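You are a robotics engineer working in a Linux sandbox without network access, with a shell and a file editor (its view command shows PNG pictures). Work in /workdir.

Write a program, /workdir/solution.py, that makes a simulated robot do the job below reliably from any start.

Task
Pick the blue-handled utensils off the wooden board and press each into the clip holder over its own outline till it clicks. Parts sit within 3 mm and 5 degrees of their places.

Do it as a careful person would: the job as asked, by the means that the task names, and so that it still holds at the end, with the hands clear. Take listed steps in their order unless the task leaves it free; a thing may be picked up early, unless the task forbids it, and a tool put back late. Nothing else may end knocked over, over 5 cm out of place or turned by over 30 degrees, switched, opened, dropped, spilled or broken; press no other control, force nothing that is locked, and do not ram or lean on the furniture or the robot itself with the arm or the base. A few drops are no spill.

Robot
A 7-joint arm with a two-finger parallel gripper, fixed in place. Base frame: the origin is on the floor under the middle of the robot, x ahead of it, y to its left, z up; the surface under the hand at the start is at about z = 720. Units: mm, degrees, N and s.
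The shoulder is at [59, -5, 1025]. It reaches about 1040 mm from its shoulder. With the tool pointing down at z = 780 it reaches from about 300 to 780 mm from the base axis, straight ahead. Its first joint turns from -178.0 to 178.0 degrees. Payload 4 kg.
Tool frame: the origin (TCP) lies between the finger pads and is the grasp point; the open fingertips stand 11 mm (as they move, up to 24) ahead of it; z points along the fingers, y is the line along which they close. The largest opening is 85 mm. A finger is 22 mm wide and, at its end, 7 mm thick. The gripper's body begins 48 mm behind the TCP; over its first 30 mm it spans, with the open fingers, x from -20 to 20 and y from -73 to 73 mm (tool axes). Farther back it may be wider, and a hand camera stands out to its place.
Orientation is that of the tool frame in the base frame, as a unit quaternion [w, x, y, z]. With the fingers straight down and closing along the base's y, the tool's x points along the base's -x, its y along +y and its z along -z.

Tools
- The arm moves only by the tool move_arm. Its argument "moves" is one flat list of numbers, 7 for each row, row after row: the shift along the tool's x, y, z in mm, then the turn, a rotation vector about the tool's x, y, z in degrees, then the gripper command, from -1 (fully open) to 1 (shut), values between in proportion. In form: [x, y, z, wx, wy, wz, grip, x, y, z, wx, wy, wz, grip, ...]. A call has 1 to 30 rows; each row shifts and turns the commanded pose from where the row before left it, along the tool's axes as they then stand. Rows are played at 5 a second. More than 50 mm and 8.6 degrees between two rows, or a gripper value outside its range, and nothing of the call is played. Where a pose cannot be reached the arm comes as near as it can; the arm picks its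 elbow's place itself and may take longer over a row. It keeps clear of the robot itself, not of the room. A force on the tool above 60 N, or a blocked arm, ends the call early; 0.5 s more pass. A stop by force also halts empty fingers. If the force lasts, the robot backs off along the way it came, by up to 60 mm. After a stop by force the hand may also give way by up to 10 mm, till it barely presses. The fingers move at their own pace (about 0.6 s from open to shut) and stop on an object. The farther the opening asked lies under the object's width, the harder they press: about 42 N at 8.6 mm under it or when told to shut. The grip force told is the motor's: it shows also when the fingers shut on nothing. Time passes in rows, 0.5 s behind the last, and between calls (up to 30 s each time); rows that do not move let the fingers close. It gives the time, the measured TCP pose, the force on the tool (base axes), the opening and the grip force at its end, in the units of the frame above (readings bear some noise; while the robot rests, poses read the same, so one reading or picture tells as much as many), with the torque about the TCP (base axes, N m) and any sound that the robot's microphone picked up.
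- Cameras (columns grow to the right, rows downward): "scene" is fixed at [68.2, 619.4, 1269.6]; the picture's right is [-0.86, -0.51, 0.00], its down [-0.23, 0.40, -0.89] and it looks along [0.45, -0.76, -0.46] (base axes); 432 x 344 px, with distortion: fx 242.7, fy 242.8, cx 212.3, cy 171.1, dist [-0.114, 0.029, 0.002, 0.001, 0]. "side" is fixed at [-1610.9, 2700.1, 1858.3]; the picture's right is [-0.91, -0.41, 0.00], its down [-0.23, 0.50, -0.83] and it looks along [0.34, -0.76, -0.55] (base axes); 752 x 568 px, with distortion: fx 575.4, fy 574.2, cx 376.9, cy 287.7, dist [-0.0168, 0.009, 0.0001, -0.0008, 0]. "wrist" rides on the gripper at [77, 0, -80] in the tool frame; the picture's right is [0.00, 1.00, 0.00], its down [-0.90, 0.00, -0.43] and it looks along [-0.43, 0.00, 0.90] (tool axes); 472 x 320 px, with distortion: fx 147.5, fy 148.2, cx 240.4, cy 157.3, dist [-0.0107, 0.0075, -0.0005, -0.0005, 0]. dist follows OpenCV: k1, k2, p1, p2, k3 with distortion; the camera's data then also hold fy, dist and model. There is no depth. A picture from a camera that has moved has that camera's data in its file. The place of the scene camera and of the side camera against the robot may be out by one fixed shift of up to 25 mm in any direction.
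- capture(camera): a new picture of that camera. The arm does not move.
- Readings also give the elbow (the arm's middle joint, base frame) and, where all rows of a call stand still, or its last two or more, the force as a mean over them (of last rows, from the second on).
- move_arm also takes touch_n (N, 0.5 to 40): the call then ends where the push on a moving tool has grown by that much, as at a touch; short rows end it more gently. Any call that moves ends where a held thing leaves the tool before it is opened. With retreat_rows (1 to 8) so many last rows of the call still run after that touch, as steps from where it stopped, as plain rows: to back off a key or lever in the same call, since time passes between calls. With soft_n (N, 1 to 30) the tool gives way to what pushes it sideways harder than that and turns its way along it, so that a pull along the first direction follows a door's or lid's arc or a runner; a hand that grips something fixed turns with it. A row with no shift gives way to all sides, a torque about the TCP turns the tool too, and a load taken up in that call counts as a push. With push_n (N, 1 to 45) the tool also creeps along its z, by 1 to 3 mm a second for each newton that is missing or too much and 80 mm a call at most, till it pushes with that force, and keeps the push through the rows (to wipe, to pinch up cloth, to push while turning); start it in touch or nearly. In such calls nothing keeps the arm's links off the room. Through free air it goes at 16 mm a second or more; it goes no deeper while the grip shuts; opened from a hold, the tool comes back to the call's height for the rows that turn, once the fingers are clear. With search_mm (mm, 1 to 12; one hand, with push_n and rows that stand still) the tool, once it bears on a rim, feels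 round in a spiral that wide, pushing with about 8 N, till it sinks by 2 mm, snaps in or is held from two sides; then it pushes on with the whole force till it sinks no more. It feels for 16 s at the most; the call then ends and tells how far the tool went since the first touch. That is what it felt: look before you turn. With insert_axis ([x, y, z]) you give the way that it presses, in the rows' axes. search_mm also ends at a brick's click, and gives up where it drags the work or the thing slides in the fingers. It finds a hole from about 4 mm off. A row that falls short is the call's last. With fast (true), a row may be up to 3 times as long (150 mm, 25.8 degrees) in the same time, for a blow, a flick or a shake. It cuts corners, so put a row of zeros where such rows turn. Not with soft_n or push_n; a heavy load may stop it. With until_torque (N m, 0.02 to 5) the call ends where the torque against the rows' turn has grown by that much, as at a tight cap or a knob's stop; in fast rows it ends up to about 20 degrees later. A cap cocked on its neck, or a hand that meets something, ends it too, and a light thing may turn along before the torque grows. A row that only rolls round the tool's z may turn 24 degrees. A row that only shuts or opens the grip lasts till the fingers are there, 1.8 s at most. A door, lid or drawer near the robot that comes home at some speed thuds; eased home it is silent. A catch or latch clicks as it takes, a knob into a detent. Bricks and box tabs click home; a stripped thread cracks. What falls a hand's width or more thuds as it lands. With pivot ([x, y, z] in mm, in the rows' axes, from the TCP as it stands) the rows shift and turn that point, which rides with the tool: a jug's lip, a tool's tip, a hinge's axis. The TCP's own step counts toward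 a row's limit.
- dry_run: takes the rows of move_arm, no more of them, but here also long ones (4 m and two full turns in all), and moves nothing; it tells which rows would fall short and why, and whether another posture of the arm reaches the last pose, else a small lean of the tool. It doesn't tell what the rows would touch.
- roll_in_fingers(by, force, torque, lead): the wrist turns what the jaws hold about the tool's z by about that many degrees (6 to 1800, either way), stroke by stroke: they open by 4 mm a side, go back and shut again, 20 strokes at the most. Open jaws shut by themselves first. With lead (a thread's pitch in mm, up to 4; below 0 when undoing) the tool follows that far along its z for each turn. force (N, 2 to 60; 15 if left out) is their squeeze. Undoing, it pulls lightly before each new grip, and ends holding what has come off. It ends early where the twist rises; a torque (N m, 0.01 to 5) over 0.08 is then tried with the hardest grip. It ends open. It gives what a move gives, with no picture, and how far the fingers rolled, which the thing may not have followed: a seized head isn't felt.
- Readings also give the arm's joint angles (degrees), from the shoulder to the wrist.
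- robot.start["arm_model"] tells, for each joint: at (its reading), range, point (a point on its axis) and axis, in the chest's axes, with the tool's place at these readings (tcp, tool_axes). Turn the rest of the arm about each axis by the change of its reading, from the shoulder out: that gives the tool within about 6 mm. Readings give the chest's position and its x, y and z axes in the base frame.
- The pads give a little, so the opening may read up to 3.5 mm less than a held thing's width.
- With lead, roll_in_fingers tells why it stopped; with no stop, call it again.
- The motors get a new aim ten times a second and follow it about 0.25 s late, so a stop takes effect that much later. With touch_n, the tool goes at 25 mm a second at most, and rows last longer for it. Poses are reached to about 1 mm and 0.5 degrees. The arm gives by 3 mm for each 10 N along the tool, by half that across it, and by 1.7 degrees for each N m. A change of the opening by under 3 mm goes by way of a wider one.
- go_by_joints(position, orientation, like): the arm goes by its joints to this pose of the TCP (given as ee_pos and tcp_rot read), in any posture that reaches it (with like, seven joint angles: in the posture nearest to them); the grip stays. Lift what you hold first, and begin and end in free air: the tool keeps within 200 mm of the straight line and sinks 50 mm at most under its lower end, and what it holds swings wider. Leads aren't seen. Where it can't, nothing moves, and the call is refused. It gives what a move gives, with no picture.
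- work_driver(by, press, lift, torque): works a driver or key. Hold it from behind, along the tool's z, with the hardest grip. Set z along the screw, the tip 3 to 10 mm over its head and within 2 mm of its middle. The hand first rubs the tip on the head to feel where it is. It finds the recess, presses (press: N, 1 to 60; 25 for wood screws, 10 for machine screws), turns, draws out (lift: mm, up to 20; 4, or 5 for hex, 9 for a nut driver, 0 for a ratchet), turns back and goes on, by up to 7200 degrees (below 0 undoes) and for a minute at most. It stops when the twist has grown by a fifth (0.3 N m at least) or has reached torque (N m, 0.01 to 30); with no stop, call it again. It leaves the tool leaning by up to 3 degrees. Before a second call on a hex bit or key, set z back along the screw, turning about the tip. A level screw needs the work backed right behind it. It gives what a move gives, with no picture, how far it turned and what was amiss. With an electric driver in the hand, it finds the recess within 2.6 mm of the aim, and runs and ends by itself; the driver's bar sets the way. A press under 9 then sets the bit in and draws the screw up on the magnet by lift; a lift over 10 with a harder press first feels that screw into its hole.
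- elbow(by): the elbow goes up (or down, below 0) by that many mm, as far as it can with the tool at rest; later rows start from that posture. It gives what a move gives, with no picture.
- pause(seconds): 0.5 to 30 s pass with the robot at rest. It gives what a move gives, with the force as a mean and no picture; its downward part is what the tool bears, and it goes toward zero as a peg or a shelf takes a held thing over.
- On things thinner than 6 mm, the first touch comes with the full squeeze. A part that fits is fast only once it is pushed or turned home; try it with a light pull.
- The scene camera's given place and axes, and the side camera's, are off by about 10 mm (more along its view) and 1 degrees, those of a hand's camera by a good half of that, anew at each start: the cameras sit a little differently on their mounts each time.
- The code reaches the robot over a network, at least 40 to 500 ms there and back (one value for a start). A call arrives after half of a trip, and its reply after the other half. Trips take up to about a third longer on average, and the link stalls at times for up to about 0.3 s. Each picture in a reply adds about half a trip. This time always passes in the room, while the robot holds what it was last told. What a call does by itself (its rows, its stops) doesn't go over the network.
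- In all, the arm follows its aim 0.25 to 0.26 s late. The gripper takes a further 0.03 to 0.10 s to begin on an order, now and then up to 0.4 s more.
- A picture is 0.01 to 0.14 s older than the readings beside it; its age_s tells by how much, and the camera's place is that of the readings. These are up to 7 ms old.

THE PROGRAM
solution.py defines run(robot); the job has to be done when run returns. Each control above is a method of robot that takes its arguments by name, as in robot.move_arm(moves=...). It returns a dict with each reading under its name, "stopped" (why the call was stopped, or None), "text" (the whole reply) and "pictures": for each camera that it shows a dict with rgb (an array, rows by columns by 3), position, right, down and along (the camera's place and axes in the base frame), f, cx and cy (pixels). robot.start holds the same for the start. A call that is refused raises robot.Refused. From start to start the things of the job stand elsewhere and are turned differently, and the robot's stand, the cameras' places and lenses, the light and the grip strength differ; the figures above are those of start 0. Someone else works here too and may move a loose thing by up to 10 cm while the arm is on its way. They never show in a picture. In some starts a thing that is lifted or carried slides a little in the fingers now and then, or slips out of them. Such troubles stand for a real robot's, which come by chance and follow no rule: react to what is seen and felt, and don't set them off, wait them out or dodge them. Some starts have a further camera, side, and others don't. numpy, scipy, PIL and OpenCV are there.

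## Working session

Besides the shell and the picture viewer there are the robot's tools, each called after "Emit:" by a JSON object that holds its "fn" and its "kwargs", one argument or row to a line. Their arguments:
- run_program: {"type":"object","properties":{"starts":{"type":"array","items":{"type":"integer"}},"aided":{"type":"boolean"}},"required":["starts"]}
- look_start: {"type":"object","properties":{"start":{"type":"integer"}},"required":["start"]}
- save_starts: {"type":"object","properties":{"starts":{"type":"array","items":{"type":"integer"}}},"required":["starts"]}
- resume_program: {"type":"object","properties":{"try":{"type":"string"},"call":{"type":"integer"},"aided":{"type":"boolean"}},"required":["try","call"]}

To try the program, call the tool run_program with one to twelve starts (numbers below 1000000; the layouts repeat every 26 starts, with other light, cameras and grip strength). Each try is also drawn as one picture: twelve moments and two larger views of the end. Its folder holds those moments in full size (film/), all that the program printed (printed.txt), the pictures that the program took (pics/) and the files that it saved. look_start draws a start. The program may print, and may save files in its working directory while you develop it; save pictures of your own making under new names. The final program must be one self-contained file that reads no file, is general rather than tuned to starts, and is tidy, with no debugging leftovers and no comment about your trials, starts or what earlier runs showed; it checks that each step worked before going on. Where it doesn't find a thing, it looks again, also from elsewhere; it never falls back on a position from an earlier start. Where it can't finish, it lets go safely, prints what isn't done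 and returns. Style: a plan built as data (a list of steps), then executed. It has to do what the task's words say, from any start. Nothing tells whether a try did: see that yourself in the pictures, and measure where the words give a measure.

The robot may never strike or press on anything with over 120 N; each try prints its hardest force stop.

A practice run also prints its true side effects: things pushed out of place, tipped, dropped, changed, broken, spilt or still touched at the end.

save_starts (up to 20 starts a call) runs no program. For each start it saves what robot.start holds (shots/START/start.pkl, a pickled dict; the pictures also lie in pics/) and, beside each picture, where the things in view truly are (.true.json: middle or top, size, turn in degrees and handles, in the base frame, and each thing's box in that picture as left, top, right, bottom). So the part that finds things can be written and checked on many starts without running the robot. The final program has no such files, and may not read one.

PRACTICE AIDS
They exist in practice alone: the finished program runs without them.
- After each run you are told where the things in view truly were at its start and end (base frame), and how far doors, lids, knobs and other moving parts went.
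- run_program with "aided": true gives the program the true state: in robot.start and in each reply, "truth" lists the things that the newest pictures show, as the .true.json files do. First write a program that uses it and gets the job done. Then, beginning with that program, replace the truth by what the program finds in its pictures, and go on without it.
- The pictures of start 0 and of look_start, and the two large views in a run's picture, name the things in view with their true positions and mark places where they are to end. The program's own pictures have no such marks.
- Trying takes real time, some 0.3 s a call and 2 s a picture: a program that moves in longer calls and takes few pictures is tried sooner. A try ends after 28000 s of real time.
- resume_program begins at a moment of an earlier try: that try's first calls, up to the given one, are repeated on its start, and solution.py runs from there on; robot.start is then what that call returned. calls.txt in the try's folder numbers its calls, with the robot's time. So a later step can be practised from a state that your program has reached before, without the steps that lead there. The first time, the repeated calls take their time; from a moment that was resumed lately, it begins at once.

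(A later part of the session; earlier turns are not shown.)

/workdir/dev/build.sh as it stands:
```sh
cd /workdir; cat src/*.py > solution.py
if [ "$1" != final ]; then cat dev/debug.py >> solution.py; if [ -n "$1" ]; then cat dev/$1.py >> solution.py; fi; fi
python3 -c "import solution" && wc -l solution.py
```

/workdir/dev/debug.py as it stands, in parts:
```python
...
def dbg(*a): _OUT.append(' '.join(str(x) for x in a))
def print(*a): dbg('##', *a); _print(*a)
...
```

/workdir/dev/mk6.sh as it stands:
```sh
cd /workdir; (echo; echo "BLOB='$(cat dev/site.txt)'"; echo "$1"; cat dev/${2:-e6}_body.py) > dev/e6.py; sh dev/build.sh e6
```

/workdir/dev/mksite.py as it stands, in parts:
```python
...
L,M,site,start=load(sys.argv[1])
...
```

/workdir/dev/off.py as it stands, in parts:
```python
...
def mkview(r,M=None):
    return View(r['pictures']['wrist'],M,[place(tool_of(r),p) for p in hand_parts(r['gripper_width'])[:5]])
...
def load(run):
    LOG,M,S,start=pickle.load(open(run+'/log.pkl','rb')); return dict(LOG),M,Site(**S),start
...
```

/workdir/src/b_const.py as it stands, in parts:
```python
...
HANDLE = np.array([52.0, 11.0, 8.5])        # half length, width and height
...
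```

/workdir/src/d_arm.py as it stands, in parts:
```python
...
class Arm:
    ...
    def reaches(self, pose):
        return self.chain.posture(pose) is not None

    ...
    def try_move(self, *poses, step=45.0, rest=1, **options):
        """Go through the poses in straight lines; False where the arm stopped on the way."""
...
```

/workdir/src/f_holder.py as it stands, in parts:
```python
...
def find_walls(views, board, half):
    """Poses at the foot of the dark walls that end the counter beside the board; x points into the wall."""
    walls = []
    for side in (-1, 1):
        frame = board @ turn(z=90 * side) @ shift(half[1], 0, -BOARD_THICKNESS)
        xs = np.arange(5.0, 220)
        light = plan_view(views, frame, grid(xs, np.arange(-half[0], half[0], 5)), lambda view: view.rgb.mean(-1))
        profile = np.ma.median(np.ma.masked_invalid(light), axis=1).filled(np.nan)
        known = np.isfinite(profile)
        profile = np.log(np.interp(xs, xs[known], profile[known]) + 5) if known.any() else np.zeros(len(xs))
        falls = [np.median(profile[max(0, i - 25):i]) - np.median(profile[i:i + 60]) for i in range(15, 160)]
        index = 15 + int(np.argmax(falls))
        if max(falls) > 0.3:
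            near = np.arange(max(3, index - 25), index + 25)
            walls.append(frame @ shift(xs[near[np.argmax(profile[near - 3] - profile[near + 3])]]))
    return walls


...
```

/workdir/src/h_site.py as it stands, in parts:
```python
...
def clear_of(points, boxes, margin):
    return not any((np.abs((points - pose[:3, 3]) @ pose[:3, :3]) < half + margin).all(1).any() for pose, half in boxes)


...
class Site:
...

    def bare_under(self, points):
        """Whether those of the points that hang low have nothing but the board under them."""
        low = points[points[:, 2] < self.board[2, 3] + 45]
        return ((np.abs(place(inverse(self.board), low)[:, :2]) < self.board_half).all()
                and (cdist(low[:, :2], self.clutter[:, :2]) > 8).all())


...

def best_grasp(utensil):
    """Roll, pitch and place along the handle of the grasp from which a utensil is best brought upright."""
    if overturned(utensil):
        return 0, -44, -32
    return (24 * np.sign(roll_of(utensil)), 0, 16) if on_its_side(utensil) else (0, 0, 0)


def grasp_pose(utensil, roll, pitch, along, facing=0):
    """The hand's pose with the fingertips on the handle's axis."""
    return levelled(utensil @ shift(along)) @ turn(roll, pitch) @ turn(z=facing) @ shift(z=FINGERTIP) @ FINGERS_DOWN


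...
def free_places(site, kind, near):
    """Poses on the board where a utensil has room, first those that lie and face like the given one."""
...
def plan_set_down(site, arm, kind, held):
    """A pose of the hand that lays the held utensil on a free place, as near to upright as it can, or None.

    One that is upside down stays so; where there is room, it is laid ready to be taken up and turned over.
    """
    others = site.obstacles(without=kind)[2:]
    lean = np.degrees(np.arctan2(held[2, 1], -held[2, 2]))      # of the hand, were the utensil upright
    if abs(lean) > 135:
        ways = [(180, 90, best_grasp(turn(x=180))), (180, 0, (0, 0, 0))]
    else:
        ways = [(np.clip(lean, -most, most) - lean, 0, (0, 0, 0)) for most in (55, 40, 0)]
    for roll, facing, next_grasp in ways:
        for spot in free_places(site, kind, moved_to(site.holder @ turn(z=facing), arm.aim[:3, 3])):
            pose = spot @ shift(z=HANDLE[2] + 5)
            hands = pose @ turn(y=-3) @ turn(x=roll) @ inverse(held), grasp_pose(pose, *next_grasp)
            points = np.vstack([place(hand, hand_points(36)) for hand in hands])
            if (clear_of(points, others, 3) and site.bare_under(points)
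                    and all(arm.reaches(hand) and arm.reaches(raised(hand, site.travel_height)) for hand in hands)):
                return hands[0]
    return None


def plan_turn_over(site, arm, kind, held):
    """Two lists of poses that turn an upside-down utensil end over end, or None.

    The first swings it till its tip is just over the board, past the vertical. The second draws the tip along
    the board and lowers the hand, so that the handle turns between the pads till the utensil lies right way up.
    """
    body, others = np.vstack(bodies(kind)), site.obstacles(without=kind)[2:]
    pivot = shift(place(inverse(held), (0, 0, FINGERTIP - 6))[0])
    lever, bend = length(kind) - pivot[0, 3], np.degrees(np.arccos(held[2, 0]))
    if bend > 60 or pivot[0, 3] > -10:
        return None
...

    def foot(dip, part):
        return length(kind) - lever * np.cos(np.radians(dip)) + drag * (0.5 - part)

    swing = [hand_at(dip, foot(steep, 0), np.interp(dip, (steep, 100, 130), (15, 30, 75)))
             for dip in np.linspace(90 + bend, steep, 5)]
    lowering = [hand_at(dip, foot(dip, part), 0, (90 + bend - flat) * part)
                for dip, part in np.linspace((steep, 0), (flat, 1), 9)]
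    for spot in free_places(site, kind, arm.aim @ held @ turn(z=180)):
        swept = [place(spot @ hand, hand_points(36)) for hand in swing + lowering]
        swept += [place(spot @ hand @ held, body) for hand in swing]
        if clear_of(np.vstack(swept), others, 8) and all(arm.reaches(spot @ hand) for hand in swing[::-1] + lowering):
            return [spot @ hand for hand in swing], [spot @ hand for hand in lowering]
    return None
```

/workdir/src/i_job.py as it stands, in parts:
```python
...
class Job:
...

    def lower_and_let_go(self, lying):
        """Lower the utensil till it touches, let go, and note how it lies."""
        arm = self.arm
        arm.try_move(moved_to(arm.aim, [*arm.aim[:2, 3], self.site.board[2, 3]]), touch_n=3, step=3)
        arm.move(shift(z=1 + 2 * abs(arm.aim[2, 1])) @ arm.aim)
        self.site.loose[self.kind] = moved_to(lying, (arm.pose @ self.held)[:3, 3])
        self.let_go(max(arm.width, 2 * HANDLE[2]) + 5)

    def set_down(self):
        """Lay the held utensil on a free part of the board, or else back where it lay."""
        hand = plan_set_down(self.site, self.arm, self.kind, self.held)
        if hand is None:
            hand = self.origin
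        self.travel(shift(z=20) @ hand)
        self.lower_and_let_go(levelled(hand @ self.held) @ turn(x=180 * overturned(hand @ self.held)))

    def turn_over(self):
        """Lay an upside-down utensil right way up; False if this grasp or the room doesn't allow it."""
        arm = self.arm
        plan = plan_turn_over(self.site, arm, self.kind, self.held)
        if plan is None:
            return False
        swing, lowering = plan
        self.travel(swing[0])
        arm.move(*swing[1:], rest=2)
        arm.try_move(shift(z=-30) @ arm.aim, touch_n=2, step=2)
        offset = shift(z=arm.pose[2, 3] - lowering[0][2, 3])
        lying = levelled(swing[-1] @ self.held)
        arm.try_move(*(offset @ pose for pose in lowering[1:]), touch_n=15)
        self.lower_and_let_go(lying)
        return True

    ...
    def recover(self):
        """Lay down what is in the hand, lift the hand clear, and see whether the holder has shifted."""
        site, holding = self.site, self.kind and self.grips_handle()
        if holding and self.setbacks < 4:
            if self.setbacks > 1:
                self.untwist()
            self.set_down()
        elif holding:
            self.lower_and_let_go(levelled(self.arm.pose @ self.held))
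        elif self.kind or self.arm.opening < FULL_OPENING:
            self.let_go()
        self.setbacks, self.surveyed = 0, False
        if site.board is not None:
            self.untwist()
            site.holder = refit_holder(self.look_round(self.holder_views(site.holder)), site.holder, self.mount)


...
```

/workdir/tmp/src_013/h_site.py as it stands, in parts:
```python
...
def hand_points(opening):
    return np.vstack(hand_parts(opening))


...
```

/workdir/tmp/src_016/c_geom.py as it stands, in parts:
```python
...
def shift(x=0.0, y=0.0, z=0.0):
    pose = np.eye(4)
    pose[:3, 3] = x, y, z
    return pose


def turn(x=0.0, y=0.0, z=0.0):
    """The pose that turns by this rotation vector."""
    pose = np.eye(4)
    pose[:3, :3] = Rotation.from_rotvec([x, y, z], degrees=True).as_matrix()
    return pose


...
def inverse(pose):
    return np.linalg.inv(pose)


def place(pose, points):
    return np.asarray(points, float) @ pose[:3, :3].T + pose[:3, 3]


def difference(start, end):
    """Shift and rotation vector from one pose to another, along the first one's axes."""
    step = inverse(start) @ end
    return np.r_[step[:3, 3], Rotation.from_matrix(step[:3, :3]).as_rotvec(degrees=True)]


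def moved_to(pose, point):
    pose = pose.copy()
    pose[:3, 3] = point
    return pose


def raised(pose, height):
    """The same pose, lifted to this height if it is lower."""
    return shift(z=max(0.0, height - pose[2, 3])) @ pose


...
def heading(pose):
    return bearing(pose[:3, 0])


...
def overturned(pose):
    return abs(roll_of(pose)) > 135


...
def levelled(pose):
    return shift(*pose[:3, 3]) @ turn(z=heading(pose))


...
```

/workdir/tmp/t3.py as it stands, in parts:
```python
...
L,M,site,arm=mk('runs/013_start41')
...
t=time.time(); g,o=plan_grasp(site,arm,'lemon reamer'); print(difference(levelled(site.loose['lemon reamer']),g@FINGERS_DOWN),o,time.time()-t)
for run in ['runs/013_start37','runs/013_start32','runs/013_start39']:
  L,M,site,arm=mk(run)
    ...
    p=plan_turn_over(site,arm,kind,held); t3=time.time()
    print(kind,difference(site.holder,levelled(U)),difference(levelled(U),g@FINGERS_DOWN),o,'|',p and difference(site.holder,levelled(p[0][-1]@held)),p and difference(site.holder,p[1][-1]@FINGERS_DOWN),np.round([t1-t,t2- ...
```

```bash
cd /workdir && python3 - <<'E'
import re
p='src/h_site.py'; s=open(p).read()
s=s.replace('''    def bare_under(self, points):''','''    def in_the_open(self, pose):
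        """Whether the elbow has room here to go wherever a leaning hand sends it."""
        return all(place(inverse(wall), pose[:3, 3])[0] < -450 for wall in self.walls)

    def bare_under(self, points):''')
s=s.replace('''def best_grasp(utensil):
    """Roll, pitch and place along the handle of the grasp from which a utensil is best brought upright."""
    if overturned(utensil):
        return 0, -44, -32
''','''def best_grasp(site, utensil):
    """Roll, pitch and place along the handle of the grasp from which a utensil is best brought upright."""
    if overturned(utensil) and site.in_the_open(utensil):
        return 0, -44, -32
''')
s=s.replace("best_grasp(utensil)\n    weight","best_grasp(site, utensil)\n    weight")
old=s[s.index("    if abs(lean) > 135:\n        ways"):s.index("def plan_turn_over")]
new='''    flipped = abs(lean) > 135
    rolls = [180] if flipped else [np.clip(lean, -most, most) - lean for most in (55, 40, 0)]
    for roll in rolls:
        for spot in free_places(site, kind, moved_to(site.holder @ turn(z=90 * flipped), arm.aim[:3, 3])):
            if flipped and not site.in_the_open(spot):
                continue
            pose = spot @ shift(z=HANDLE[2] + 5)
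            next_grasp = grasp_pose(pose, *best_grasp(site, pose @ turn(x=180 * flipped)))
            hands = pose @ turn(y=-3) @ turn(x=roll) @ inverse(held), next_grasp
            points = np.vstack([place(hand, hand_points(36)) for hand in hands])
            if (clear_of(points, others, 3) and site.bare_under(points)
                    and all(arm.reaches(hand) and arm.reaches(raised(hand, site.travel_height)) for hand in hands)):
                return hands[0]
    return None


'''
s=s.replace(old,new)
open(p,'w').write(s)
E
python3 tmp/t3.py; cat dev/e10_body.py; cat dev/mksite.py
```

```text
dict_keys(['lemon reamer']) {'portion scoop', 'basting brush', 'whisk', 'meat mallet'}
[ 15.9   1.7  18.1 -16.    0.    0. ] 29 0.9463214874267578
meat mallet no set down
lemon reamer no set down
whisk no set down
basting brush no set down
portion scoop no set down
meat mallet [-58.2 240.2   2.5   0.    0.   90. ] [-45.9   0.   14.4  -0.  -44.   -0. ] 36 | [ 44.9 237.1 159.4   0.    0.  -45. ] [-72.3 354.3  52.1  -0.   -0.  135. ] [0.3 0.1 1.8]
lemon reamer [-58.2 240.2   2.5   0.    0.   90. ] [-45.9   0.   14.4  -0.  -44.   -0. ] 36 | [-78.2 218.4 132.4  -0.   -0.  -90. ] [-78.2 368.6  49.2  -0.    0.   90. ] [0.3 0.1 0.2]
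whisk [-58.2 240.2   2.5   0.    0.   90. ] [-45.9   0.   14.4  -0.  -44.   -0. ] 36 | [-58.2 371.1 174.1   0.    0.   90. ] [-58.2 192.3  56.9   0.    0.  -90. ] [0.2 0.1 4. ]
basting brush [-58.2 240.2   2.5   0.    0.   90. ] [-45.9   0.   14.4  -0.  -44.   -0. ] 36 | [ 45.4 236.6 156.9   0.    0.  -45. ] [-72.3 354.3  42.3  -0.   -0.  135. ] [0.1 0.1 1.8]
portion scoop [-58.2 240.2   2.5   0.    0.   90. ] [-45.9   0.   14.4  -0.  -44.   -0. ] 36 | [ 41.2 240.8 147.5   0.    0.  -45. ] [-72.3 354.3  54.5  -0.   -0.  135. ] [0.1 0.1 1.8]
meat mallet [-58.2 240.2   2.5   0.    0.   90. ] [-45.9   0.   14.4  -0.  -44.   -0. ] 36 | [-58.2 222.6 159.4  -0.   -0.  -90. ] [-58.2 388.4  52.1   0.   -0.   90. ] [0.2 0.1 0.1]
lemon reamer [-58.2 240.2   2.5   0.    0.   90. ] [-45.9   0.   14.4  -0.  -44.   -0. ] 36 | [-58.2 218.4 132.4  -0.   -0.  -90. ] [-58.2 368.6  49.2   0.   -0.   90. ] [0.2 0.1 0.1]
whisk [-58.2 240.2   2.5   0.    0.   90. ] [-45.9   0.   14.4  -0.  -44.   -0. ] 36 | [-78.2 229.4 174.1  -0.   -0.  -90. ] [-78.2 408.2  56.9   0.   -0.   90. ] [0.2 0.1 0.2]
basting brush [-58.2 240.2   2.5   0.    0.   90. ] [-45.9   0.   14.4  -0.  -44.   -0. ] 36 | [-58.2 221.9 156.9  -0.   -0.  -90. ] [-58.2 388.4  42.3   0.   -0.   90. ] [0.1 0.1 0.1]
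portion scoop [-58.2 240.2   2.5   0.    0.   90. ] [-45.9   0.   14.4  -0.  -44.   -0. ] 36 | [-58.3 227.9 147.5  -0.   -0.  -90. ] [-58.2 388.5  54.5   0.   -0.   90. ] [0.1 0.1 0.1]
import base64,zlib
def run(robot):
    spy=_Spy(robot); job=Job(spy); S,job.mount=pickle.loads(zlib.decompress(base64.b64decode(BLOB))); site=job.site=Site(**S); arm=job.arm
    site.seated=set()
    arm.swing_to(site.holder@shift(-40,0,280)@FINGERS_DOWN)
    tr=lambda k:_T['blue-handled '+k].get('tilt',0)
    try:
        for kind in FIRST: carry_out(job,Step(kind,Job.stow,(kind,),5))
        for kind in KINDS:
            for _ in range(4):
                try:
                    if job.setbacks: job.recover()
                    if not job.surveyed: job.survey()
                    site.loose[kind]=unrolled(site.loose[kind])@turn(x=180)
                    job.pick(kind)
                    if job.turn_over(): break
                    job.set_down()
                except Trouble as e: _print('prep',e); job.setbacks+=1
            job.inspect(kind); _print('PREPARED',kind,tr(kind),spy.n); dbg('PREPARED',kind,tr(kind))
        site.loose={}; job.surveyed=False
        for step in PLAN[2:]: carry_out(job,step)
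        _print(site.seated)
    except Exception: print(_tb.format_exc())
    open('dbg.txt', 'w').write('\n'.join(_OUT) + '\n'); pickle.dump((_LOG, job.mount, vars(site), {k: v for k, v in robot.start.items() if k != 'pictures'}), open('log.pkl', 'wb'))
exec(open('dev/off.py').read())
L,M,site,start=load(sys.argv[1])
site.loose={}; site.seated=set(HEADS)
site.clutter=site.clutter[::3]
import base64,zlib
open('dev/site.txt','w').write(base64.b64encode(zlib.compress(pickle.dumps((vars(site),M)))).decode())
```

```bash
cd /workdir && python3 - <<'E'
exec(open('dev/off.py').read())
L,M,site,start=load('runs/013_start37')
print(site.holder[:3,3],heading(site.holder),difference(site.holder,site.board),site.board_half,[difference(site.holder,w) for w in site.walls],len(site.clutter))
for r in sorted(glob.glob('runs/017_*')):
    L,M,site,start=load(r)
    print(r,site.holder[:3,3],round(heading(site.holder)),difference(site.holder,site.board),site.board_half,[difference(site.holder,w)[[1,5]] for w in site.walls],len(site.clutter))
E
```

```text
[624.8 -55.5 738.9] 0.2672647215817437 [36.4 88.1 -7.   0.   0.  -0.1] [174. 408.] [array([  35.3, -382.9,  -19. ,   -0. ,   -0. ,  -90.1]), array([ 37.9, 684.1, -19. ,   0. ,   0. ,  89.9])] 3498
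runs/017_start52 [625.5 -55.5 739.1] 0 [35.8 88.2 -7.   0.   0.   0. ] [174. 408.] [array([-379.8,  -90. ])] 240
runs/017_start53 [ 625.  -204.6  738.9] 0 [36.4 89.2 -7.   0.   0.  -0.1] [174.  407.2] [array([-383.1,  -90.1])] 258
runs/017_start54 [ 624.9 -105.4  738.7] 0 [35.7 89.8 -7.   0.   0.   0. ] [174. 408.] [array([-383.2,  -90. ]), array([684.8,  90. ])] 253
runs/017_start55 [624.6  -4.9 739. ] 0 [35.  89.7 -7.   0.   0.  -0. ] [174.8 408. ] [array([-382.2,  -90. ])] 248
runs/017_start56 [625.   44.9 739.3] 0 [35.7 89.  -7.   0.   0.  -0. ] [174.  407.2] [array([-379.2,  -90. ])] 259
runs/017_start60 [625.2 -54.7 738.7] 0 [35.8 88.2 -7.   0.   0.   0. ] [174. 408.] [array([-383.8,  -90. ]), array([657.2,  90. ])] 256
runs/017_start65 [ 403.5 -551.3  738.8] -45 [35. 89. -7.  0.  0. -0.] [174.8 408.8] [array([-383.8,  -90. ])] 260
runs/017_start67 [ 674.8 -105.2  738.9] 0 [35.8 89.7 -7.   0.   0.  -0. ] [174. 408.] [array([-382.2,  -90. ])] 246
```

View /workdir/start0/pics/000_side.png

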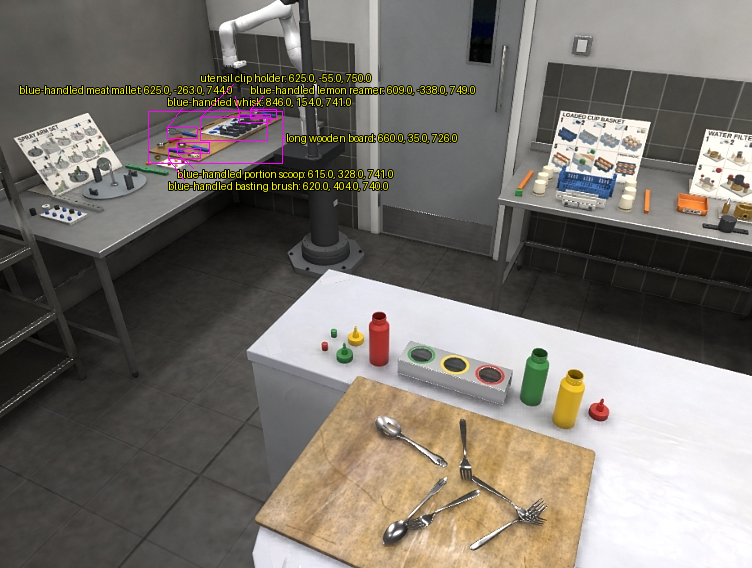

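View /workdir/runs/017_start54/film.png

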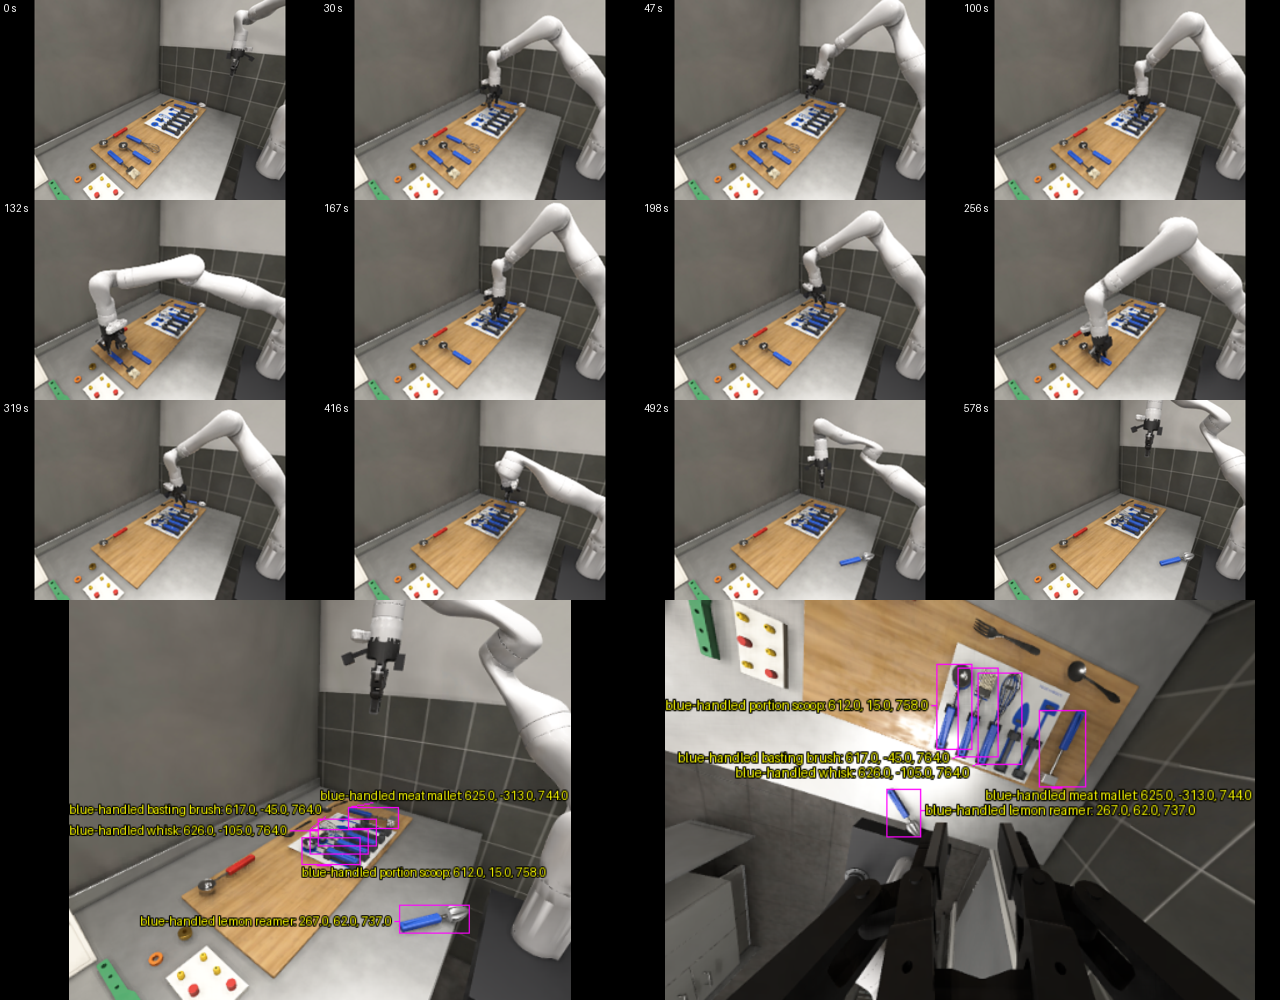

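```bash
cd /workdir && sed -i 's/for i in range(15, 160)\]/for i in range(15, 120)]/; s/xs = np.arange(5.0, 220)/xs = np.arange(5.0, 180)/' src/f_holder.py && cat > tmp/t5.py <<'E'
exec(open('dev/off.py').read())
import re
for r in sorted(glob.glob('runs/013_*')+glob.glob('runs/017_*')):
    L,M,site,start=load(r)
    ends=[int(m) for m in re.findall(r'\[(\d+)\] survey',open(r+'/dbg.txt').read())]
    out=[]
    for e in ends[:2]:
        vs=[mkview(L[n],M) for n in L if e-15<=n<=e and 'wrist' in L[n]['pictures']]
        out.append([int(difference(site.holder,w)[1]) for w in find_walls(vs,site.board,site.board_half)])
    print(r,out)
E
python3 tmp/t5.py
```

```text
runs/013_start26 [[-379], [-383]]
runs/013_start29 [[-382]]
runs/013_start30 [[-379]]
runs/013_start32 [[-382], [-383]]
runs/013_start33 [[-383]]
runs/013_start34 [[-383], [-383]]
runs/013_start35 [[-383], [-383]]
runs/013_start37 [[-382], [-382]]
runs/013_start38 [[-383]]
runs/013_start39 [[-383]]
runs/013_start40 [[-382]]
runs/013_start41 [[-383], [-383]]
runs/017_start52 [[-379]]
runs/017_start53 [[-383], [-383]]
runs/017_start54 [[-383], [-383]]
runs/017_start55 [[-382]]
runs/017_start56 [[-379]]
runs/017_start60 [[-383], [-383]]
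runs/017_start65 [[-383]]
runs/017_start67 [[-382], [-382]]
```

```bash
cd /workdir && python3 - <<'E'
p='src/h_site.py'; s=open(p).read()
s=s.replace('''    """Two lists of poses that turn an upside-down utensil end over end, or None.
''','''    """Two lists of poses that turn an upside-down utensil end over end, and how it then lies; or None.
''')
s=s.replace('''            return [spot @ hand for hand in swing], [spot @ hand for hand in lowering]
''','''            return spot @ np.array(swing), spot @ np.array(lowering), spot @ shift(-drag / 2, 0, HANDLE[2])
''')
open(p,'w').write(s)
p='src/i_job.py'; s=open(p).read()
s=s.replace('''    def lower_and_let_go(self, lying):''','''    def lower_and_let_go(self):''')
s=s.replace('''        self.site.loose[self.kind] = moved_to(lying, (arm.pose @ self.held)[:3, 3])
''','''        lying = arm.pose @ self.held
        self.site.loose[self.kind] = levelled(lying) @ turn(x=180 * overturned(lying))
''')
s=s.replace('''        self.lower_and_let_go(levelled(hand @ self.held) @ turn(x=180 * overturned(hand @ self.held)))
''','''        self.lower_and_let_go()
''')
s=s.replace('''        swing, lowering = plan
''','''        swing, lowering, lying = plan
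''')
s=s.replace('''        lying = levelled(swing[-1] @ self.held)
        arm.try_move(*(offset @ pose for pose in lowering[1:]), touch_n=15)
        self.lower_and_let_go(lying)
''','''        arm.try_move(*offset @ lowering[1:], touch_n=15)
        self.held = inverse(arm.pose) @ lying
        self.lower_and_let_go()
''')
s=s.replace("self.lower_and_let_go(levelled(self.arm.pose @ self.held))","self.lower_and_let_go()")
open(p,'w').write(s)
E
grep -n "lower_and_let_go" src/*.py; sed -i 's/p and difference(site.holder,p\[1\]\[-1\]@FINGERS_DOWN)/p and difference(site.holder,p[2])/' tmp/t3.py; sed -i "s#\['runs/013_start37','runs/013_start32','runs/013_start39'\]#['runs/017_start56','runs/017_start53','runs/017_start65','runs/017_start67']#" tmp/t3.py; python3 tmp/t3.py
```

```text
src/i_job.py:229:    def lower_and_let_go(self):
src/i_job.py:244:        self.lower_and_let_go()
src/i_job.py:259:        self.lower_and_let_go()
src/i_job.py:361:            self.lower_and_let_go()
dict_keys(['lemon reamer']) {'basting brush', 'whisk', 'portion scoop', 'meat mallet'}
[ 15.9   1.7  18.1 -16.    0.    0. ] 29 0.8870344161987305
meat mallet [-58.3 241.8   2.5   0.    0.   90. ] [-45.9   0.   14.4  -0.  -44.   -0. ] 36 | [ 44.9 238.6 159.4   0.    0.  -45. ] [-48.9 332.4   1.5   0.    0.  -45. ] [0.2 0.1 1.5]
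lemon reamer [-58.3 241.8   2.5   0.    0.   90. ] [-45.9   0.   14.4  -0.  -44.   -0. ] 36 | [ 33.8 229.7 132.4   0.    0.  -45. ] [-48.9 312.4   1.5   0.    0.  -45. ] [0.2 0.1 1.8]
whisk [-58.3 241.8   2.5   0.    0.   90. ] [-45.9   0.   14.4  -0.  -44.   -0. ] 36 | [-58.2 372.6 174.1   0.    0.   90. ] [-58.3 226.8   1.5   0.    0.   90. ] [0.2 0.1 4.5]
basting brush [-58.3 241.8   2.5   0.    0.   90. ] [-45.9   0.   14.4  -0.  -44.   -0. ] 36 | [ 45.4 238.1 156.9   0.    0.  -45. ] [-48.9 332.4   1.5   0.    0.  -45. ] [0.2 0.1 1.7]
portion scoop [-58.3 241.8   2.5   0.    0.   90. ] [-45.9   0.   14.4  -0.  -44.   -0. ] 36 | [ 41.2 242.3 147.5   0.    0.  -45. ] [-48.9 332.4   1.5   0.    0.  -45. ] [0.1 0.1 1.9]
meat mallet [-57.2 242.2   2.5   0.    0.   89.9] [-45.9   0.   14.4  -0.  -44.   -0. ] 36 | [-57.2 224.5 159.4  -0.   -0.  -90.1] [-56.9 357.2   1.5  -0.   -0.  -90.1] [0.3 0.1 0.2]
lemon reamer [-57.2 242.2   2.5   0.    0.   89.9] [-45.9   0.   14.4  -0.  -44.   -0. ] 36 | [-57.2 220.3 132.4  -0.   -0.  -90.1] [-56.9 337.2   1.5  -0.   -0.  -90.1] [0.2 0.1 0.2]
whisk [-57.2 242.2   2.5   0.    0.   89.9] [-45.9   0.   14.4  -0.  -44.   -0. ] 36 | [-57.2 231.4 174.1  -0.   -0.  -90.1] [-56.8 377.2   1.5  -0.   -0.  -90.1] [0.3 0.1 0.2]
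basting brush [-57.2 242.2   2.5   0.    0.   89.9] [-45.9   0.   14.4  -0.  -44.   -0. ] 36 | [-57.2 223.9 156.9  -0.   -0.  -90.1] [-56.9 357.2   1.5  -0.   -0.  -90.1] [0.2 0.2 0.2]
portion scoop [-57.2 242.2   2.5   0.    0.   89.9] [-45.9   0.   14.4  -0.  -44.   -0. ] 36 | [-57.2 229.8 147.5  -0.   -0.  -90.1] [-56.9 357.2   1.5  -0.   -0.  -90.1] [0.2 0.1 0.2]
meat mallet [-59.8 240.2   2.5   0.    0.   90. ] [-45.9  -0.   14.4  -0.  -44.   -0. ] 36 | [-59.8 222.6 159.4  -0.   -0.  -90. ] [-59.8 355.2   1.5  -0.   -0.  -90. ] [0.3 0.1 0.2]
lemon reamer [-59.8 240.2   2.5   0.    0.   90. ] [-45.9  -0.   14.4  -0.  -44.   -0. ] 36 | [-59.8 218.4 132.4  -0.   -0.  -90. ] [-59.8 335.2   1.5  -0.   -0.  -90. ] [0.3 0.1 0.2]
whisk [-59.8 240.2   2.5   0.    0.   90. ] [-45.9  -0.   14.4  -0.  -44.   -0. ] 36 | [-79.8 229.4 174.1  -0.   -0.  -90. ] [-79.8 375.3   1.5  -0.   -0.  -90. ] [0.2 0.1 0.2]
basting brush [-59.8 240.2   2.5   0.    0.   90. ] [-45.9  -0.   14.4  -0.  -44.   -0. ] 36 | [-59.8 221.9 156.9  -0.   -0.  -90. ] [-59.8 355.2   1.5  -0.   -0.  -90. ] [0.2 0.1 0.2]
portion scoop [-59.8 240.2   2.5   0.    0.   90. ] [-45.9  -0.   14.4  -0.  -44.   -0. ] 36 | [-59.8 227.9 147.5  -0.   -0.  -90. ] [-59.8 355.2   1.5  -0.   -0.  -90. ] [0.2 0.1 0.1]
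meat mallet [  1.8 241.8   2.5   0.    0.   90. ] [-45.9   0.   14.4  -0.  -44.   -0. ] 36 | [ 44.9 258.6 159.4   0.    0.  -45. ] [-48.9 352.4   1.5   0.    0.  -45. ] [0.4 0.1 1.6]
lemon reamer [  1.8 241.8   2.5   0.    0.   90. ] [-45.9   0.   14.4  -0.  -44.   -0. ] 36 | [ 53.8 249.7 132.4   0.    0.  -45. ] [-28.9 332.4   1.5   0.    0.  -45. ] [0.2 0.1 1.3]
whisk [  1.8 241.8   2.5   0.    0.   90. ] [-45.9   0.   14.4  -0.  -44.   -0. ] 36 | [  1.8 372.6 174.1   0.    0.   90. ] [  1.8 226.8   1.5   0.    0.   90. ] [0.2 0.1 2.6]
basting brush [  1.8 241.8   2.5   0.    0.   90. ] [-45.9   0.   14.4  -0.  -44.   -0. ] 36 | [ 45.4 258.1 156.9   0.    0.  -45. ] [-48.9 352.4   1.5   0.    0.  -45. ] [0.2 0.1 2.2]
portion scoop [  1.8 241.8   2.5   0.    0.   90. ] [-45.9   0.   14.4  -0.  -44.   -0. ] 36 | [ 41.2 262.3 147.5   0.    0.  -45. ] [-48.9 352.4   1.5   0.    0.  -45. ] [0.1 0.1 1.8]
```

```bash
cd /workdir && python3 - <<'E'
p='src/h_site.py'; s=open(p).read()
s=s.replace('''    for spot in free_places(site, kind, arm.aim @ held @ turn(z=180)):''','''    for spot in filter(site.in_the_open, free_places(site, kind, arm.aim @ held @ turn(z=180))):''')
open(p,'w').write(s)
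E
python3 dev/mksite.py runs/017_start56; sh dev/mk6.sh "FIRST=['basting brush','portion scoop','lemon reamer']; KINDS=['whisk','meat mallet']" e10
```

```text
1438 solution.py
```

Emit:
{"fn": "resume_program", "kwargs": {
  "try": "017_start56",
  "call": 1,
  "aided": true
}}

```text
start 56: the program ran to its end; ended at 1000 s after 544 calls; force stops 0; side effects: none; picture: runs/031_start56/film.png
truly, at the start (base frame, mm): blue-handled portion scoop middle [615.0, 428.0, 741.0], turned -87.0 degrees; blue-handled basting brush middle [620.0, 504.0, 740.0], turned 88.0 degrees; blue-handled whisk middle [631.0, 352.0, 747.0], turned 93.0 degrees; blue-handled lemon reamer middle [658.0, -313.0, 737.0], turned -89.0 degrees; blue-handled meat mallet middle [625.0, -163.0, 744.0], turned 92.0 degrees; utensil clip holder middle [625.0, 45.0, 750.0], turned -90.0 degrees; soup spoon middle [795.0, -160.0, 738.0], turned 84.0 degrees; long wooden board middle [660.0, 135.0, 726.0], turned -90.0 degrees
truly, at the end (base frame, mm): blue-handled portion scoop middle [612.0, 165.0, 758.0], turned -90.0 degrees; blue-handled basting brush middle [617.0, 105.0, 764.0], turned -90.0 degrees; blue-handled whisk middle [626.0, 45.0, 764.0], turned -90.0 degrees; blue-handled lemon reamer middle [605.0, -15.0, 764.0], turned -90.0 degrees; blue-handled meat mallet middle [617.0, -75.0, 764.0], turned -90.0 degrees; utensil clip holder middle [625.0, 45.0, 750.0], turned -90.0 degrees; long wooden board middle [660.0, 135.0, 726.0], turned -90.0 degrees; dessert fork middle [802.0, 90.0, 742.0], turned 93.0 degrees; soup spoon middle [795.0, -160.0, 738.0], turned 84.0 degrees; red-handled portion scoop middle [795.0, 410.0, 741.0], turned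 4.0 degrees
PREPARED whisk 176 170
PREPARED meat mallet 2 252
seat the meat mallet: the handle is not between the fingers
seat the whisk: the arm stopped on its way (stopped in row 9: the held thing left the tool; the commanded pose is now the measured one)
{'meat mallet', 'portion scoop', 'whisk', 'basting brush', 'lemon reamer'}
```

```bash
cd /workdir && awk '/inspect whisk/{f=1} f' runs/031_start56/dbg.txt | grep -v "stop: None" | cut -c1-190
```

```text
[129] inspect whisk True (66,310,5 h-177 p3 r180) 2s
   grasp [-29.7   0.   14.8  -0.    8.    0. ] 36 10s
[137] held [  30.2    0.   -10.9 -179.2    0.   -16.5] share 0.9 w 21.9 err [ 1.4 -0.5  1.8] [42.0, 228.0, 42.0] 4
[137] turn over False (95,312,44 h-177 p-8 r180) 0s
   [139] stop: stopped in row 10: the force on the tool changed by as much   [686.4 278.1 759.3] F [-0.1 -0.4  0.4] M [-0.05, 0.02, 0.01] w 21.9 
[142] set down (61,239,65 h90 p-8 r180) 0s
[147] inspect whisk True (62,262,4 h90 p2 r180) 2s
   grasp [-43.6   0.   12.9  -0.  -40.   -0. ] 36 0s
[156] held [  24.7    0.   -37.2 -170.5   -0.    57.8] share 0.96 w 22.0 err [ 0.6 -0.1 -0. ] [42.0, 228.0, 42.0] 3
   [160] stop: stopped in row 13: the force on the tool changed by as much   [586.8 389.7 926.6] F [0.6 1.2 0.3] M [0.06, 0.0, -0.03] w 22.0 
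   [162] stop: stopped in row 12: the force on the tool changed by as much   [585.5 241.6 759. ] F [-0.2 -0.7  0.5] M [0.18, -0.03, -0.08] w 22.0 
[165] turn over True (-39,196,65 h-90 p0 r-180) 5s
[170] inspect whisk True (-39,232,5 h90 p3 r-0) 1s
PREPARED whisk 176
[176] inspect meat mallet True (50,-206,4 h-178 p1 r180) 1s
   grasp [ 0.   0.  16.5 -0.   0.   0. ] 36 0s
[184] held [  -0.7    0.   -17.2 -180.     0.    -0.6] share 0.85 w 21.7 err [1.1 0.4 0.3] [44.0, 208.0, 28.0] 2
[184] turn over False (50,-206,46 h-178 p-0 r180) 0s
   [187] stop: stopped in row 10: the force on the tool changed by as much   [666.2 287.1 761.7] F [ 0.7 -0.2  0.3] M [-0.19, 0.04, 0.0] w 21.7 
[190] set down (41,240,69 h90 p3 r180) 0s
[195] inspect meat mallet True (42,241,3 h90 p1 r180) 2s
   grasp [-45.2   0.   13.2  -0.  -44.   -0. ] 36 0s
[204] held [  21.2    0.   -38.4 -167.7   -0.    65.4] share 0.97 w 21.9 err [ 0.3 -0.3 -1.6] [44.0, 208.0, 28.0] 2
[204] turn over False (43,197,41 h91 p44 r180) 2s
   [206] stop: stopped in row 10: the force on the tool changed by as much   [666.5 306.4 756.8] F [ 1.1  0.4 -0.2] M [-0.15, 0.03, 0.01] w 21.9 
[209] set down (42,229,50 h90 p46 r180) 0s
[214] inspect meat mallet True (41,305,4 h90 p0 r180) 3s
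   grasp [-45.2   0.   13.5  -0.  -44.   -0. ] 36 0s
[223] held [  22.7    0.   -39.9 -167.2   -0.    66.7] share 0.96 w 22.3 err [-0.3 -0.5 -0.8] [44.0, 208.0, 28.0] 1
[223] turn over False (40,260,42 h90 p43 r180) 2s
   [225] stop: stopped in row 9: the force on the tool changed by as much a  [667.1 301.3 756.7] F [ 0.  -0.4 -1.2] M [-0.22, 0.03, 0.0] w 22.3 
[228] set down (42,226,51 h90 p46 r-180) 0s
[233] inspect meat mallet True (41,302,3 h90 p0 r180) 2s
   grasp [-45.2  -0.   13.6  -0.  -44.   -0. ] 36 0s
[242] held [  22.5    0.   -40.1 -167.    -0.    67.1] share 0.94 w 21.8 err [ 0.4 -1.5 -1.3] [44.0, 208.0, 28.0] 2
[242] turn over False (40,257,41 h90 p44 r-180) 2s
   [244] stop: stopped in row 9: the force on the tool changed by as much a  [665.5 302.  756.4] F [-0.3  0.5 -1.6] M [-0.15, 0.01, -0.01] w 21.8 
[247] set down (41,224,50 h91 p47 r180) 0s
[252] inspect meat mallet True (41,303,3 h90 p1 r180) 2s
PREPARED meat mallet 2
[273] survey {'mallet': '(41,302,3 h90 p1 r-0)', 'whisk': '(-39,231,5 h90 p3 r-0)'} walls ['(34,-378,-19 h-90 p0 r0)'] board (34,90,-7 h0 p0 r0) [174. 408.] 12s
[278] inspect whisk True (-39,233,5 h90 p2 r0) 2s
   grasp [ 0.   0.  16.5 -0.   0.  -0. ] 36 0s
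[287] held [ -0.3   0.  -16.8   0.   -0.3  -0. ] share 0.71 w 22.0 err [ 0.6 -0.3 -2.5] [42.0, 228.0, 42.0] 176
[289] held [ -0.7   0.  -17.8   0.   -2.5  -0. ] share 1.01 w 22.0 err [ 0.9  0.2 -1.6] [42.0, 228.0, 42.0] 177
[312] held [ -1.2   0.  -13.7   0.   -0.6  -0. ] share 1.11 w 22.1 err [ 0.6 -0.1 -2.5] [42.0, 228.0, 42.0] 178
[333] pressed False [  1.2  -1.1  -3.2 159.3  -0.5   1.5] F [-1.1 -3.3 19. ]
[333] turn over False (-58,4,34 h-0 p1 r159) 0s
   [335] stop: stopped in row 10: the force on the tool changed by as much   [564.9 287.3 756.4] F [-0.2 -0.4  0.2] M [-0.04, 0.01, 0.0] w 22.1 
[338] set down (-59,241,62 h90 p3 r179) 0s
[343] inspect meat mallet True (41,303,4 h90 p1 r0) 2s
   grasp [ 0.   0.  16.5 -0.  -0.   0. ] 36 0s
## seat the meat mallet: the handle is not between the fingers
[366] holder again [624.8  45.2 739.3] 0.1 mount [ 1.8  0.  16.3  0.2  0.3  0.5]
[385] survey {'mallet': '(41,301,4 h89 p1 r-0)', 'whisk': '(-58,242,5 h90 p2 r180)'} walls ['(36,-383,-19 h-90 p0 r0)'] board (36,89,-7 h0 p0 r0) [174.  407.2] 9s
[390] inspect meat mallet True (41,301,3 h89 p0 r-0) 3s
   grasp [ 0.   0.  16.5 -0.  -0.   0. ] 36 0s
[398] held [  0.4   0.  -16.6   0.   -1.4  -0. ] share 0.87 w 22.2 err [ 1.  -0.1 -0.2] [44.0, 208.0, 28.0] 2
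[400] held [ -0.5   0.  -17.8  -0.   -0.8  -0. ] share 0.97 w 22.2 err [ 0.7  0.2 -2. ] [44.0, 208.0, 28.0] 1
[410] pressed True [ 0.1  1.1 -0.8  0.2 -0.   0.2] F [-1.3  0.2  8.5]
[413] sits meat mallet True
[418] sits lemon reamer True
[418] sits meat mallet True
[418] sits basting brush True
[418] sits portion scoop True
[439] survey {'whisk': '(-59,241,5 h90 p4 r180)'} walls ['(33,-379,-19 h-90 p0 r0)'] board (35,89,-7 h-0 p0 r0) [173.2 408. ] 11s
[444] inspect whisk True (-59,242,5 h90 p2 r180) 1s
   grasp [-45.2   0.   12.3  -0.  -44.   -0. ] 36 0s
[453] held [  22.     0.   -40.7 -170.1   -0.    58.8] share 0.98 w 22.2 err [ 0.3  1.2 -2.4] [42.0, 228.0, 42.0] 176
   [457] stop: stopped in row 14: the force on the tool changed by as much   [565.9 383.  924.9] F [-0.5  0.  -0.5] M [0.06, -0.01, 0.0] w 22.2 
   [459] stop: stopped in row 14: the force on the tool changed by as much   [567.2 239.7 757.6] F [-0.1 -0.2  0.9] M [0.22, 0.02, -0.04] w 22.2 
[462] turn over True (-58,195,64 h-90 p-0 r-180) 4s
[467] inspect whisk True (-58,235,5 h90 p3 r0) 2s
   grasp [ 0.   0.  16.5 -0.   0.  -0. ] 36 0s
[476] held [ -1.3   0.  -16.5  -0.    1.    0. ] share 0.75 w 21.8 err [ 1.1  0.5 -3.8] [42.0, 228.0, 42.0] 4
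   [477] stop: stopped in row 9: the held thing left the tool; the commande  [567.  204.1 840.9] F [ 1.1 -1.4  0.1] M [0.18, 0.1, 0.0] w 0.1 
## seat the whisk: the arm stopped on its way (stopped in row 9: the held thing left the tool; the commanded pose is now the measured one)
[494] holder again [624.9  45.1 739.3] 0.1 mount [ 1.8  0.  16.3  0.2  0.3  0.5]
[511] survey {'whisk': '(-56,233,6 h90 p2 r0)'} walls ['(34,-383,-19 h-90 p0 r0)'] board (36,89,-7 h-0 p0 r0) [174. 408.] 8s
[516] inspect whisk True (-56,234,5 h90 p2 r0) 1s
   grasp [ 0.   0.  16.5 -0.  -0.   0. ] 36 0s
[524] held [ -0.5   0.  -17.2   0.   -0.1  -0. ] share 0.67 w 22.1 err [ 1.5 -0.2 -3.3] [42.0, 228.0, 42.0] 4
[526] held [ -1.2   0.  -18.3   0.   -3.1  -0. ] share 1.02 w 22.1 err [ 0.8 -0.4 -1.6] [42.0, 228.0, 42.0] 4
[535] pressed True [ 0.   0.1 -0.6 -0.   0.6 -0.3] F [0.3 2.7 6.4]
[538] sits whisk True
[543] sits meat mallet True
[543] sits portion scoop True
[543] sits whisk True
[543] sits basting brush True
[543] sits lemon reamer True
```

View /workdir/runs/031_start56/film.png

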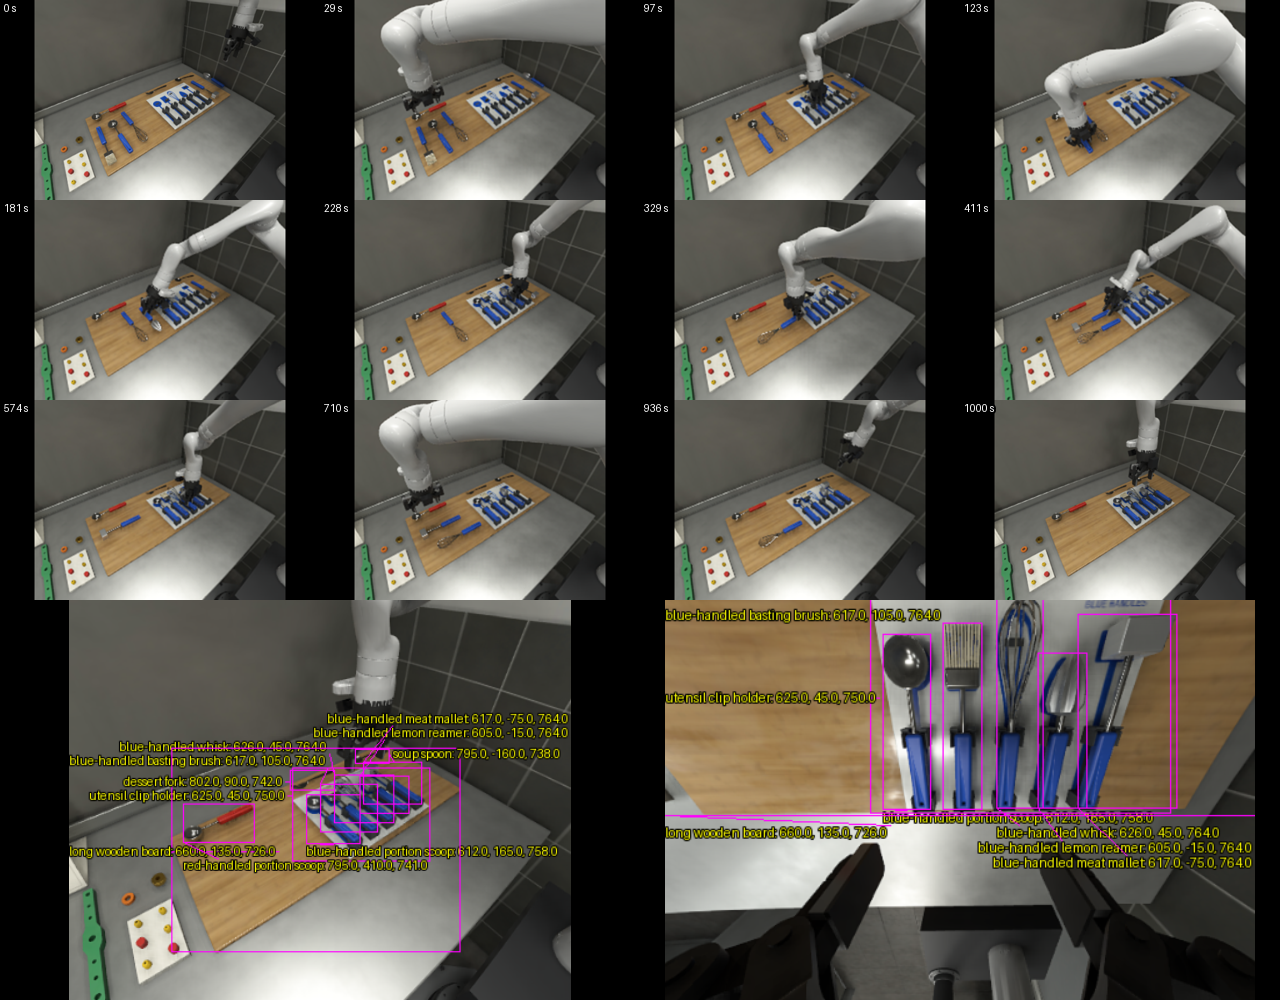

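```bash
cd /workdir && python3 dev/mksite.py runs/017_start55; sh dev/mk6.sh "FIRST=['whisk','basting brush','portion scoop','lemon reamer']; KINDS=['meat mallet']" e10
```

```text
1438 solution.py
```

Emit:
{"fn": "resume_program", "kwargs": {
  "try": "017_start55",
  "call": 1,
  "aided": true
}}

```text
start 55: the program ran to its end; ended at 663 s after 411 calls; force stops 0; side effects: none; picture: runs/032_start55/film.png
truly, at the start (base frame, mm): blue-handled portion scoop middle [615.0, 378.0, 741.0], turned -87.0 degrees; blue-handled basting brush middle [620.0, 454.0, 740.0], turned 88.0 degrees; blue-handled whisk middle [520.0, 263.0, 742.0], turned 92.0 degrees; blue-handled lemon reamer middle [609.0, -288.0, 749.0], turned -87.0 degrees; blue-handled meat mallet middle [541.0, -211.0, 740.0], turned 81.0 degrees; utensil clip holder middle [625.0, -5.0, 750.0], turned -90.0 degrees; soup spoon middle [795.0, -210.0, 738.0], turned 84.0 degrees
truly, at the end (base frame, mm): blue-handled portion scoop middle [612.0, 115.0, 758.0], turned -90.0 degrees; blue-handled basting brush middle [617.0, 55.0, 764.0], turned -90.0 degrees; blue-handled whisk middle [626.0, -5.0, 764.0], turned -90.0 degrees; blue-handled lemon reamer middle [604.0, -65.0, 764.0], turned -90.0 degrees; blue-handled meat mallet middle [616.0, -125.0, 764.0], turned -90.0 degrees; utensil clip holder middle [625.0, -5.0, 750.0], turned -90.0 degrees; long wooden board middle [660.0, 85.0, 726.0], turned -90.0 degrees; dessert fork middle [802.0, 40.0, 742.0], turned 93.0 degrees; soup spoon middle [795.0, -210.0, 738.0], turned 84.0 degrees; red-handled portion scoop middle [795.0, 360.0, 741.0], turned 4.0 degrees
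PREPARED meat mallet 178 177
seat the meat mallet: the arm stopped on its way (stopped in row 7: the held thing left the tool; the commanded pose is now the measured one)
seat the meat mallet: the handle is not between the fingers
{'basting brush', 'meat mallet', 'portion scoop', 'lemon reamer', 'whisk'}
```

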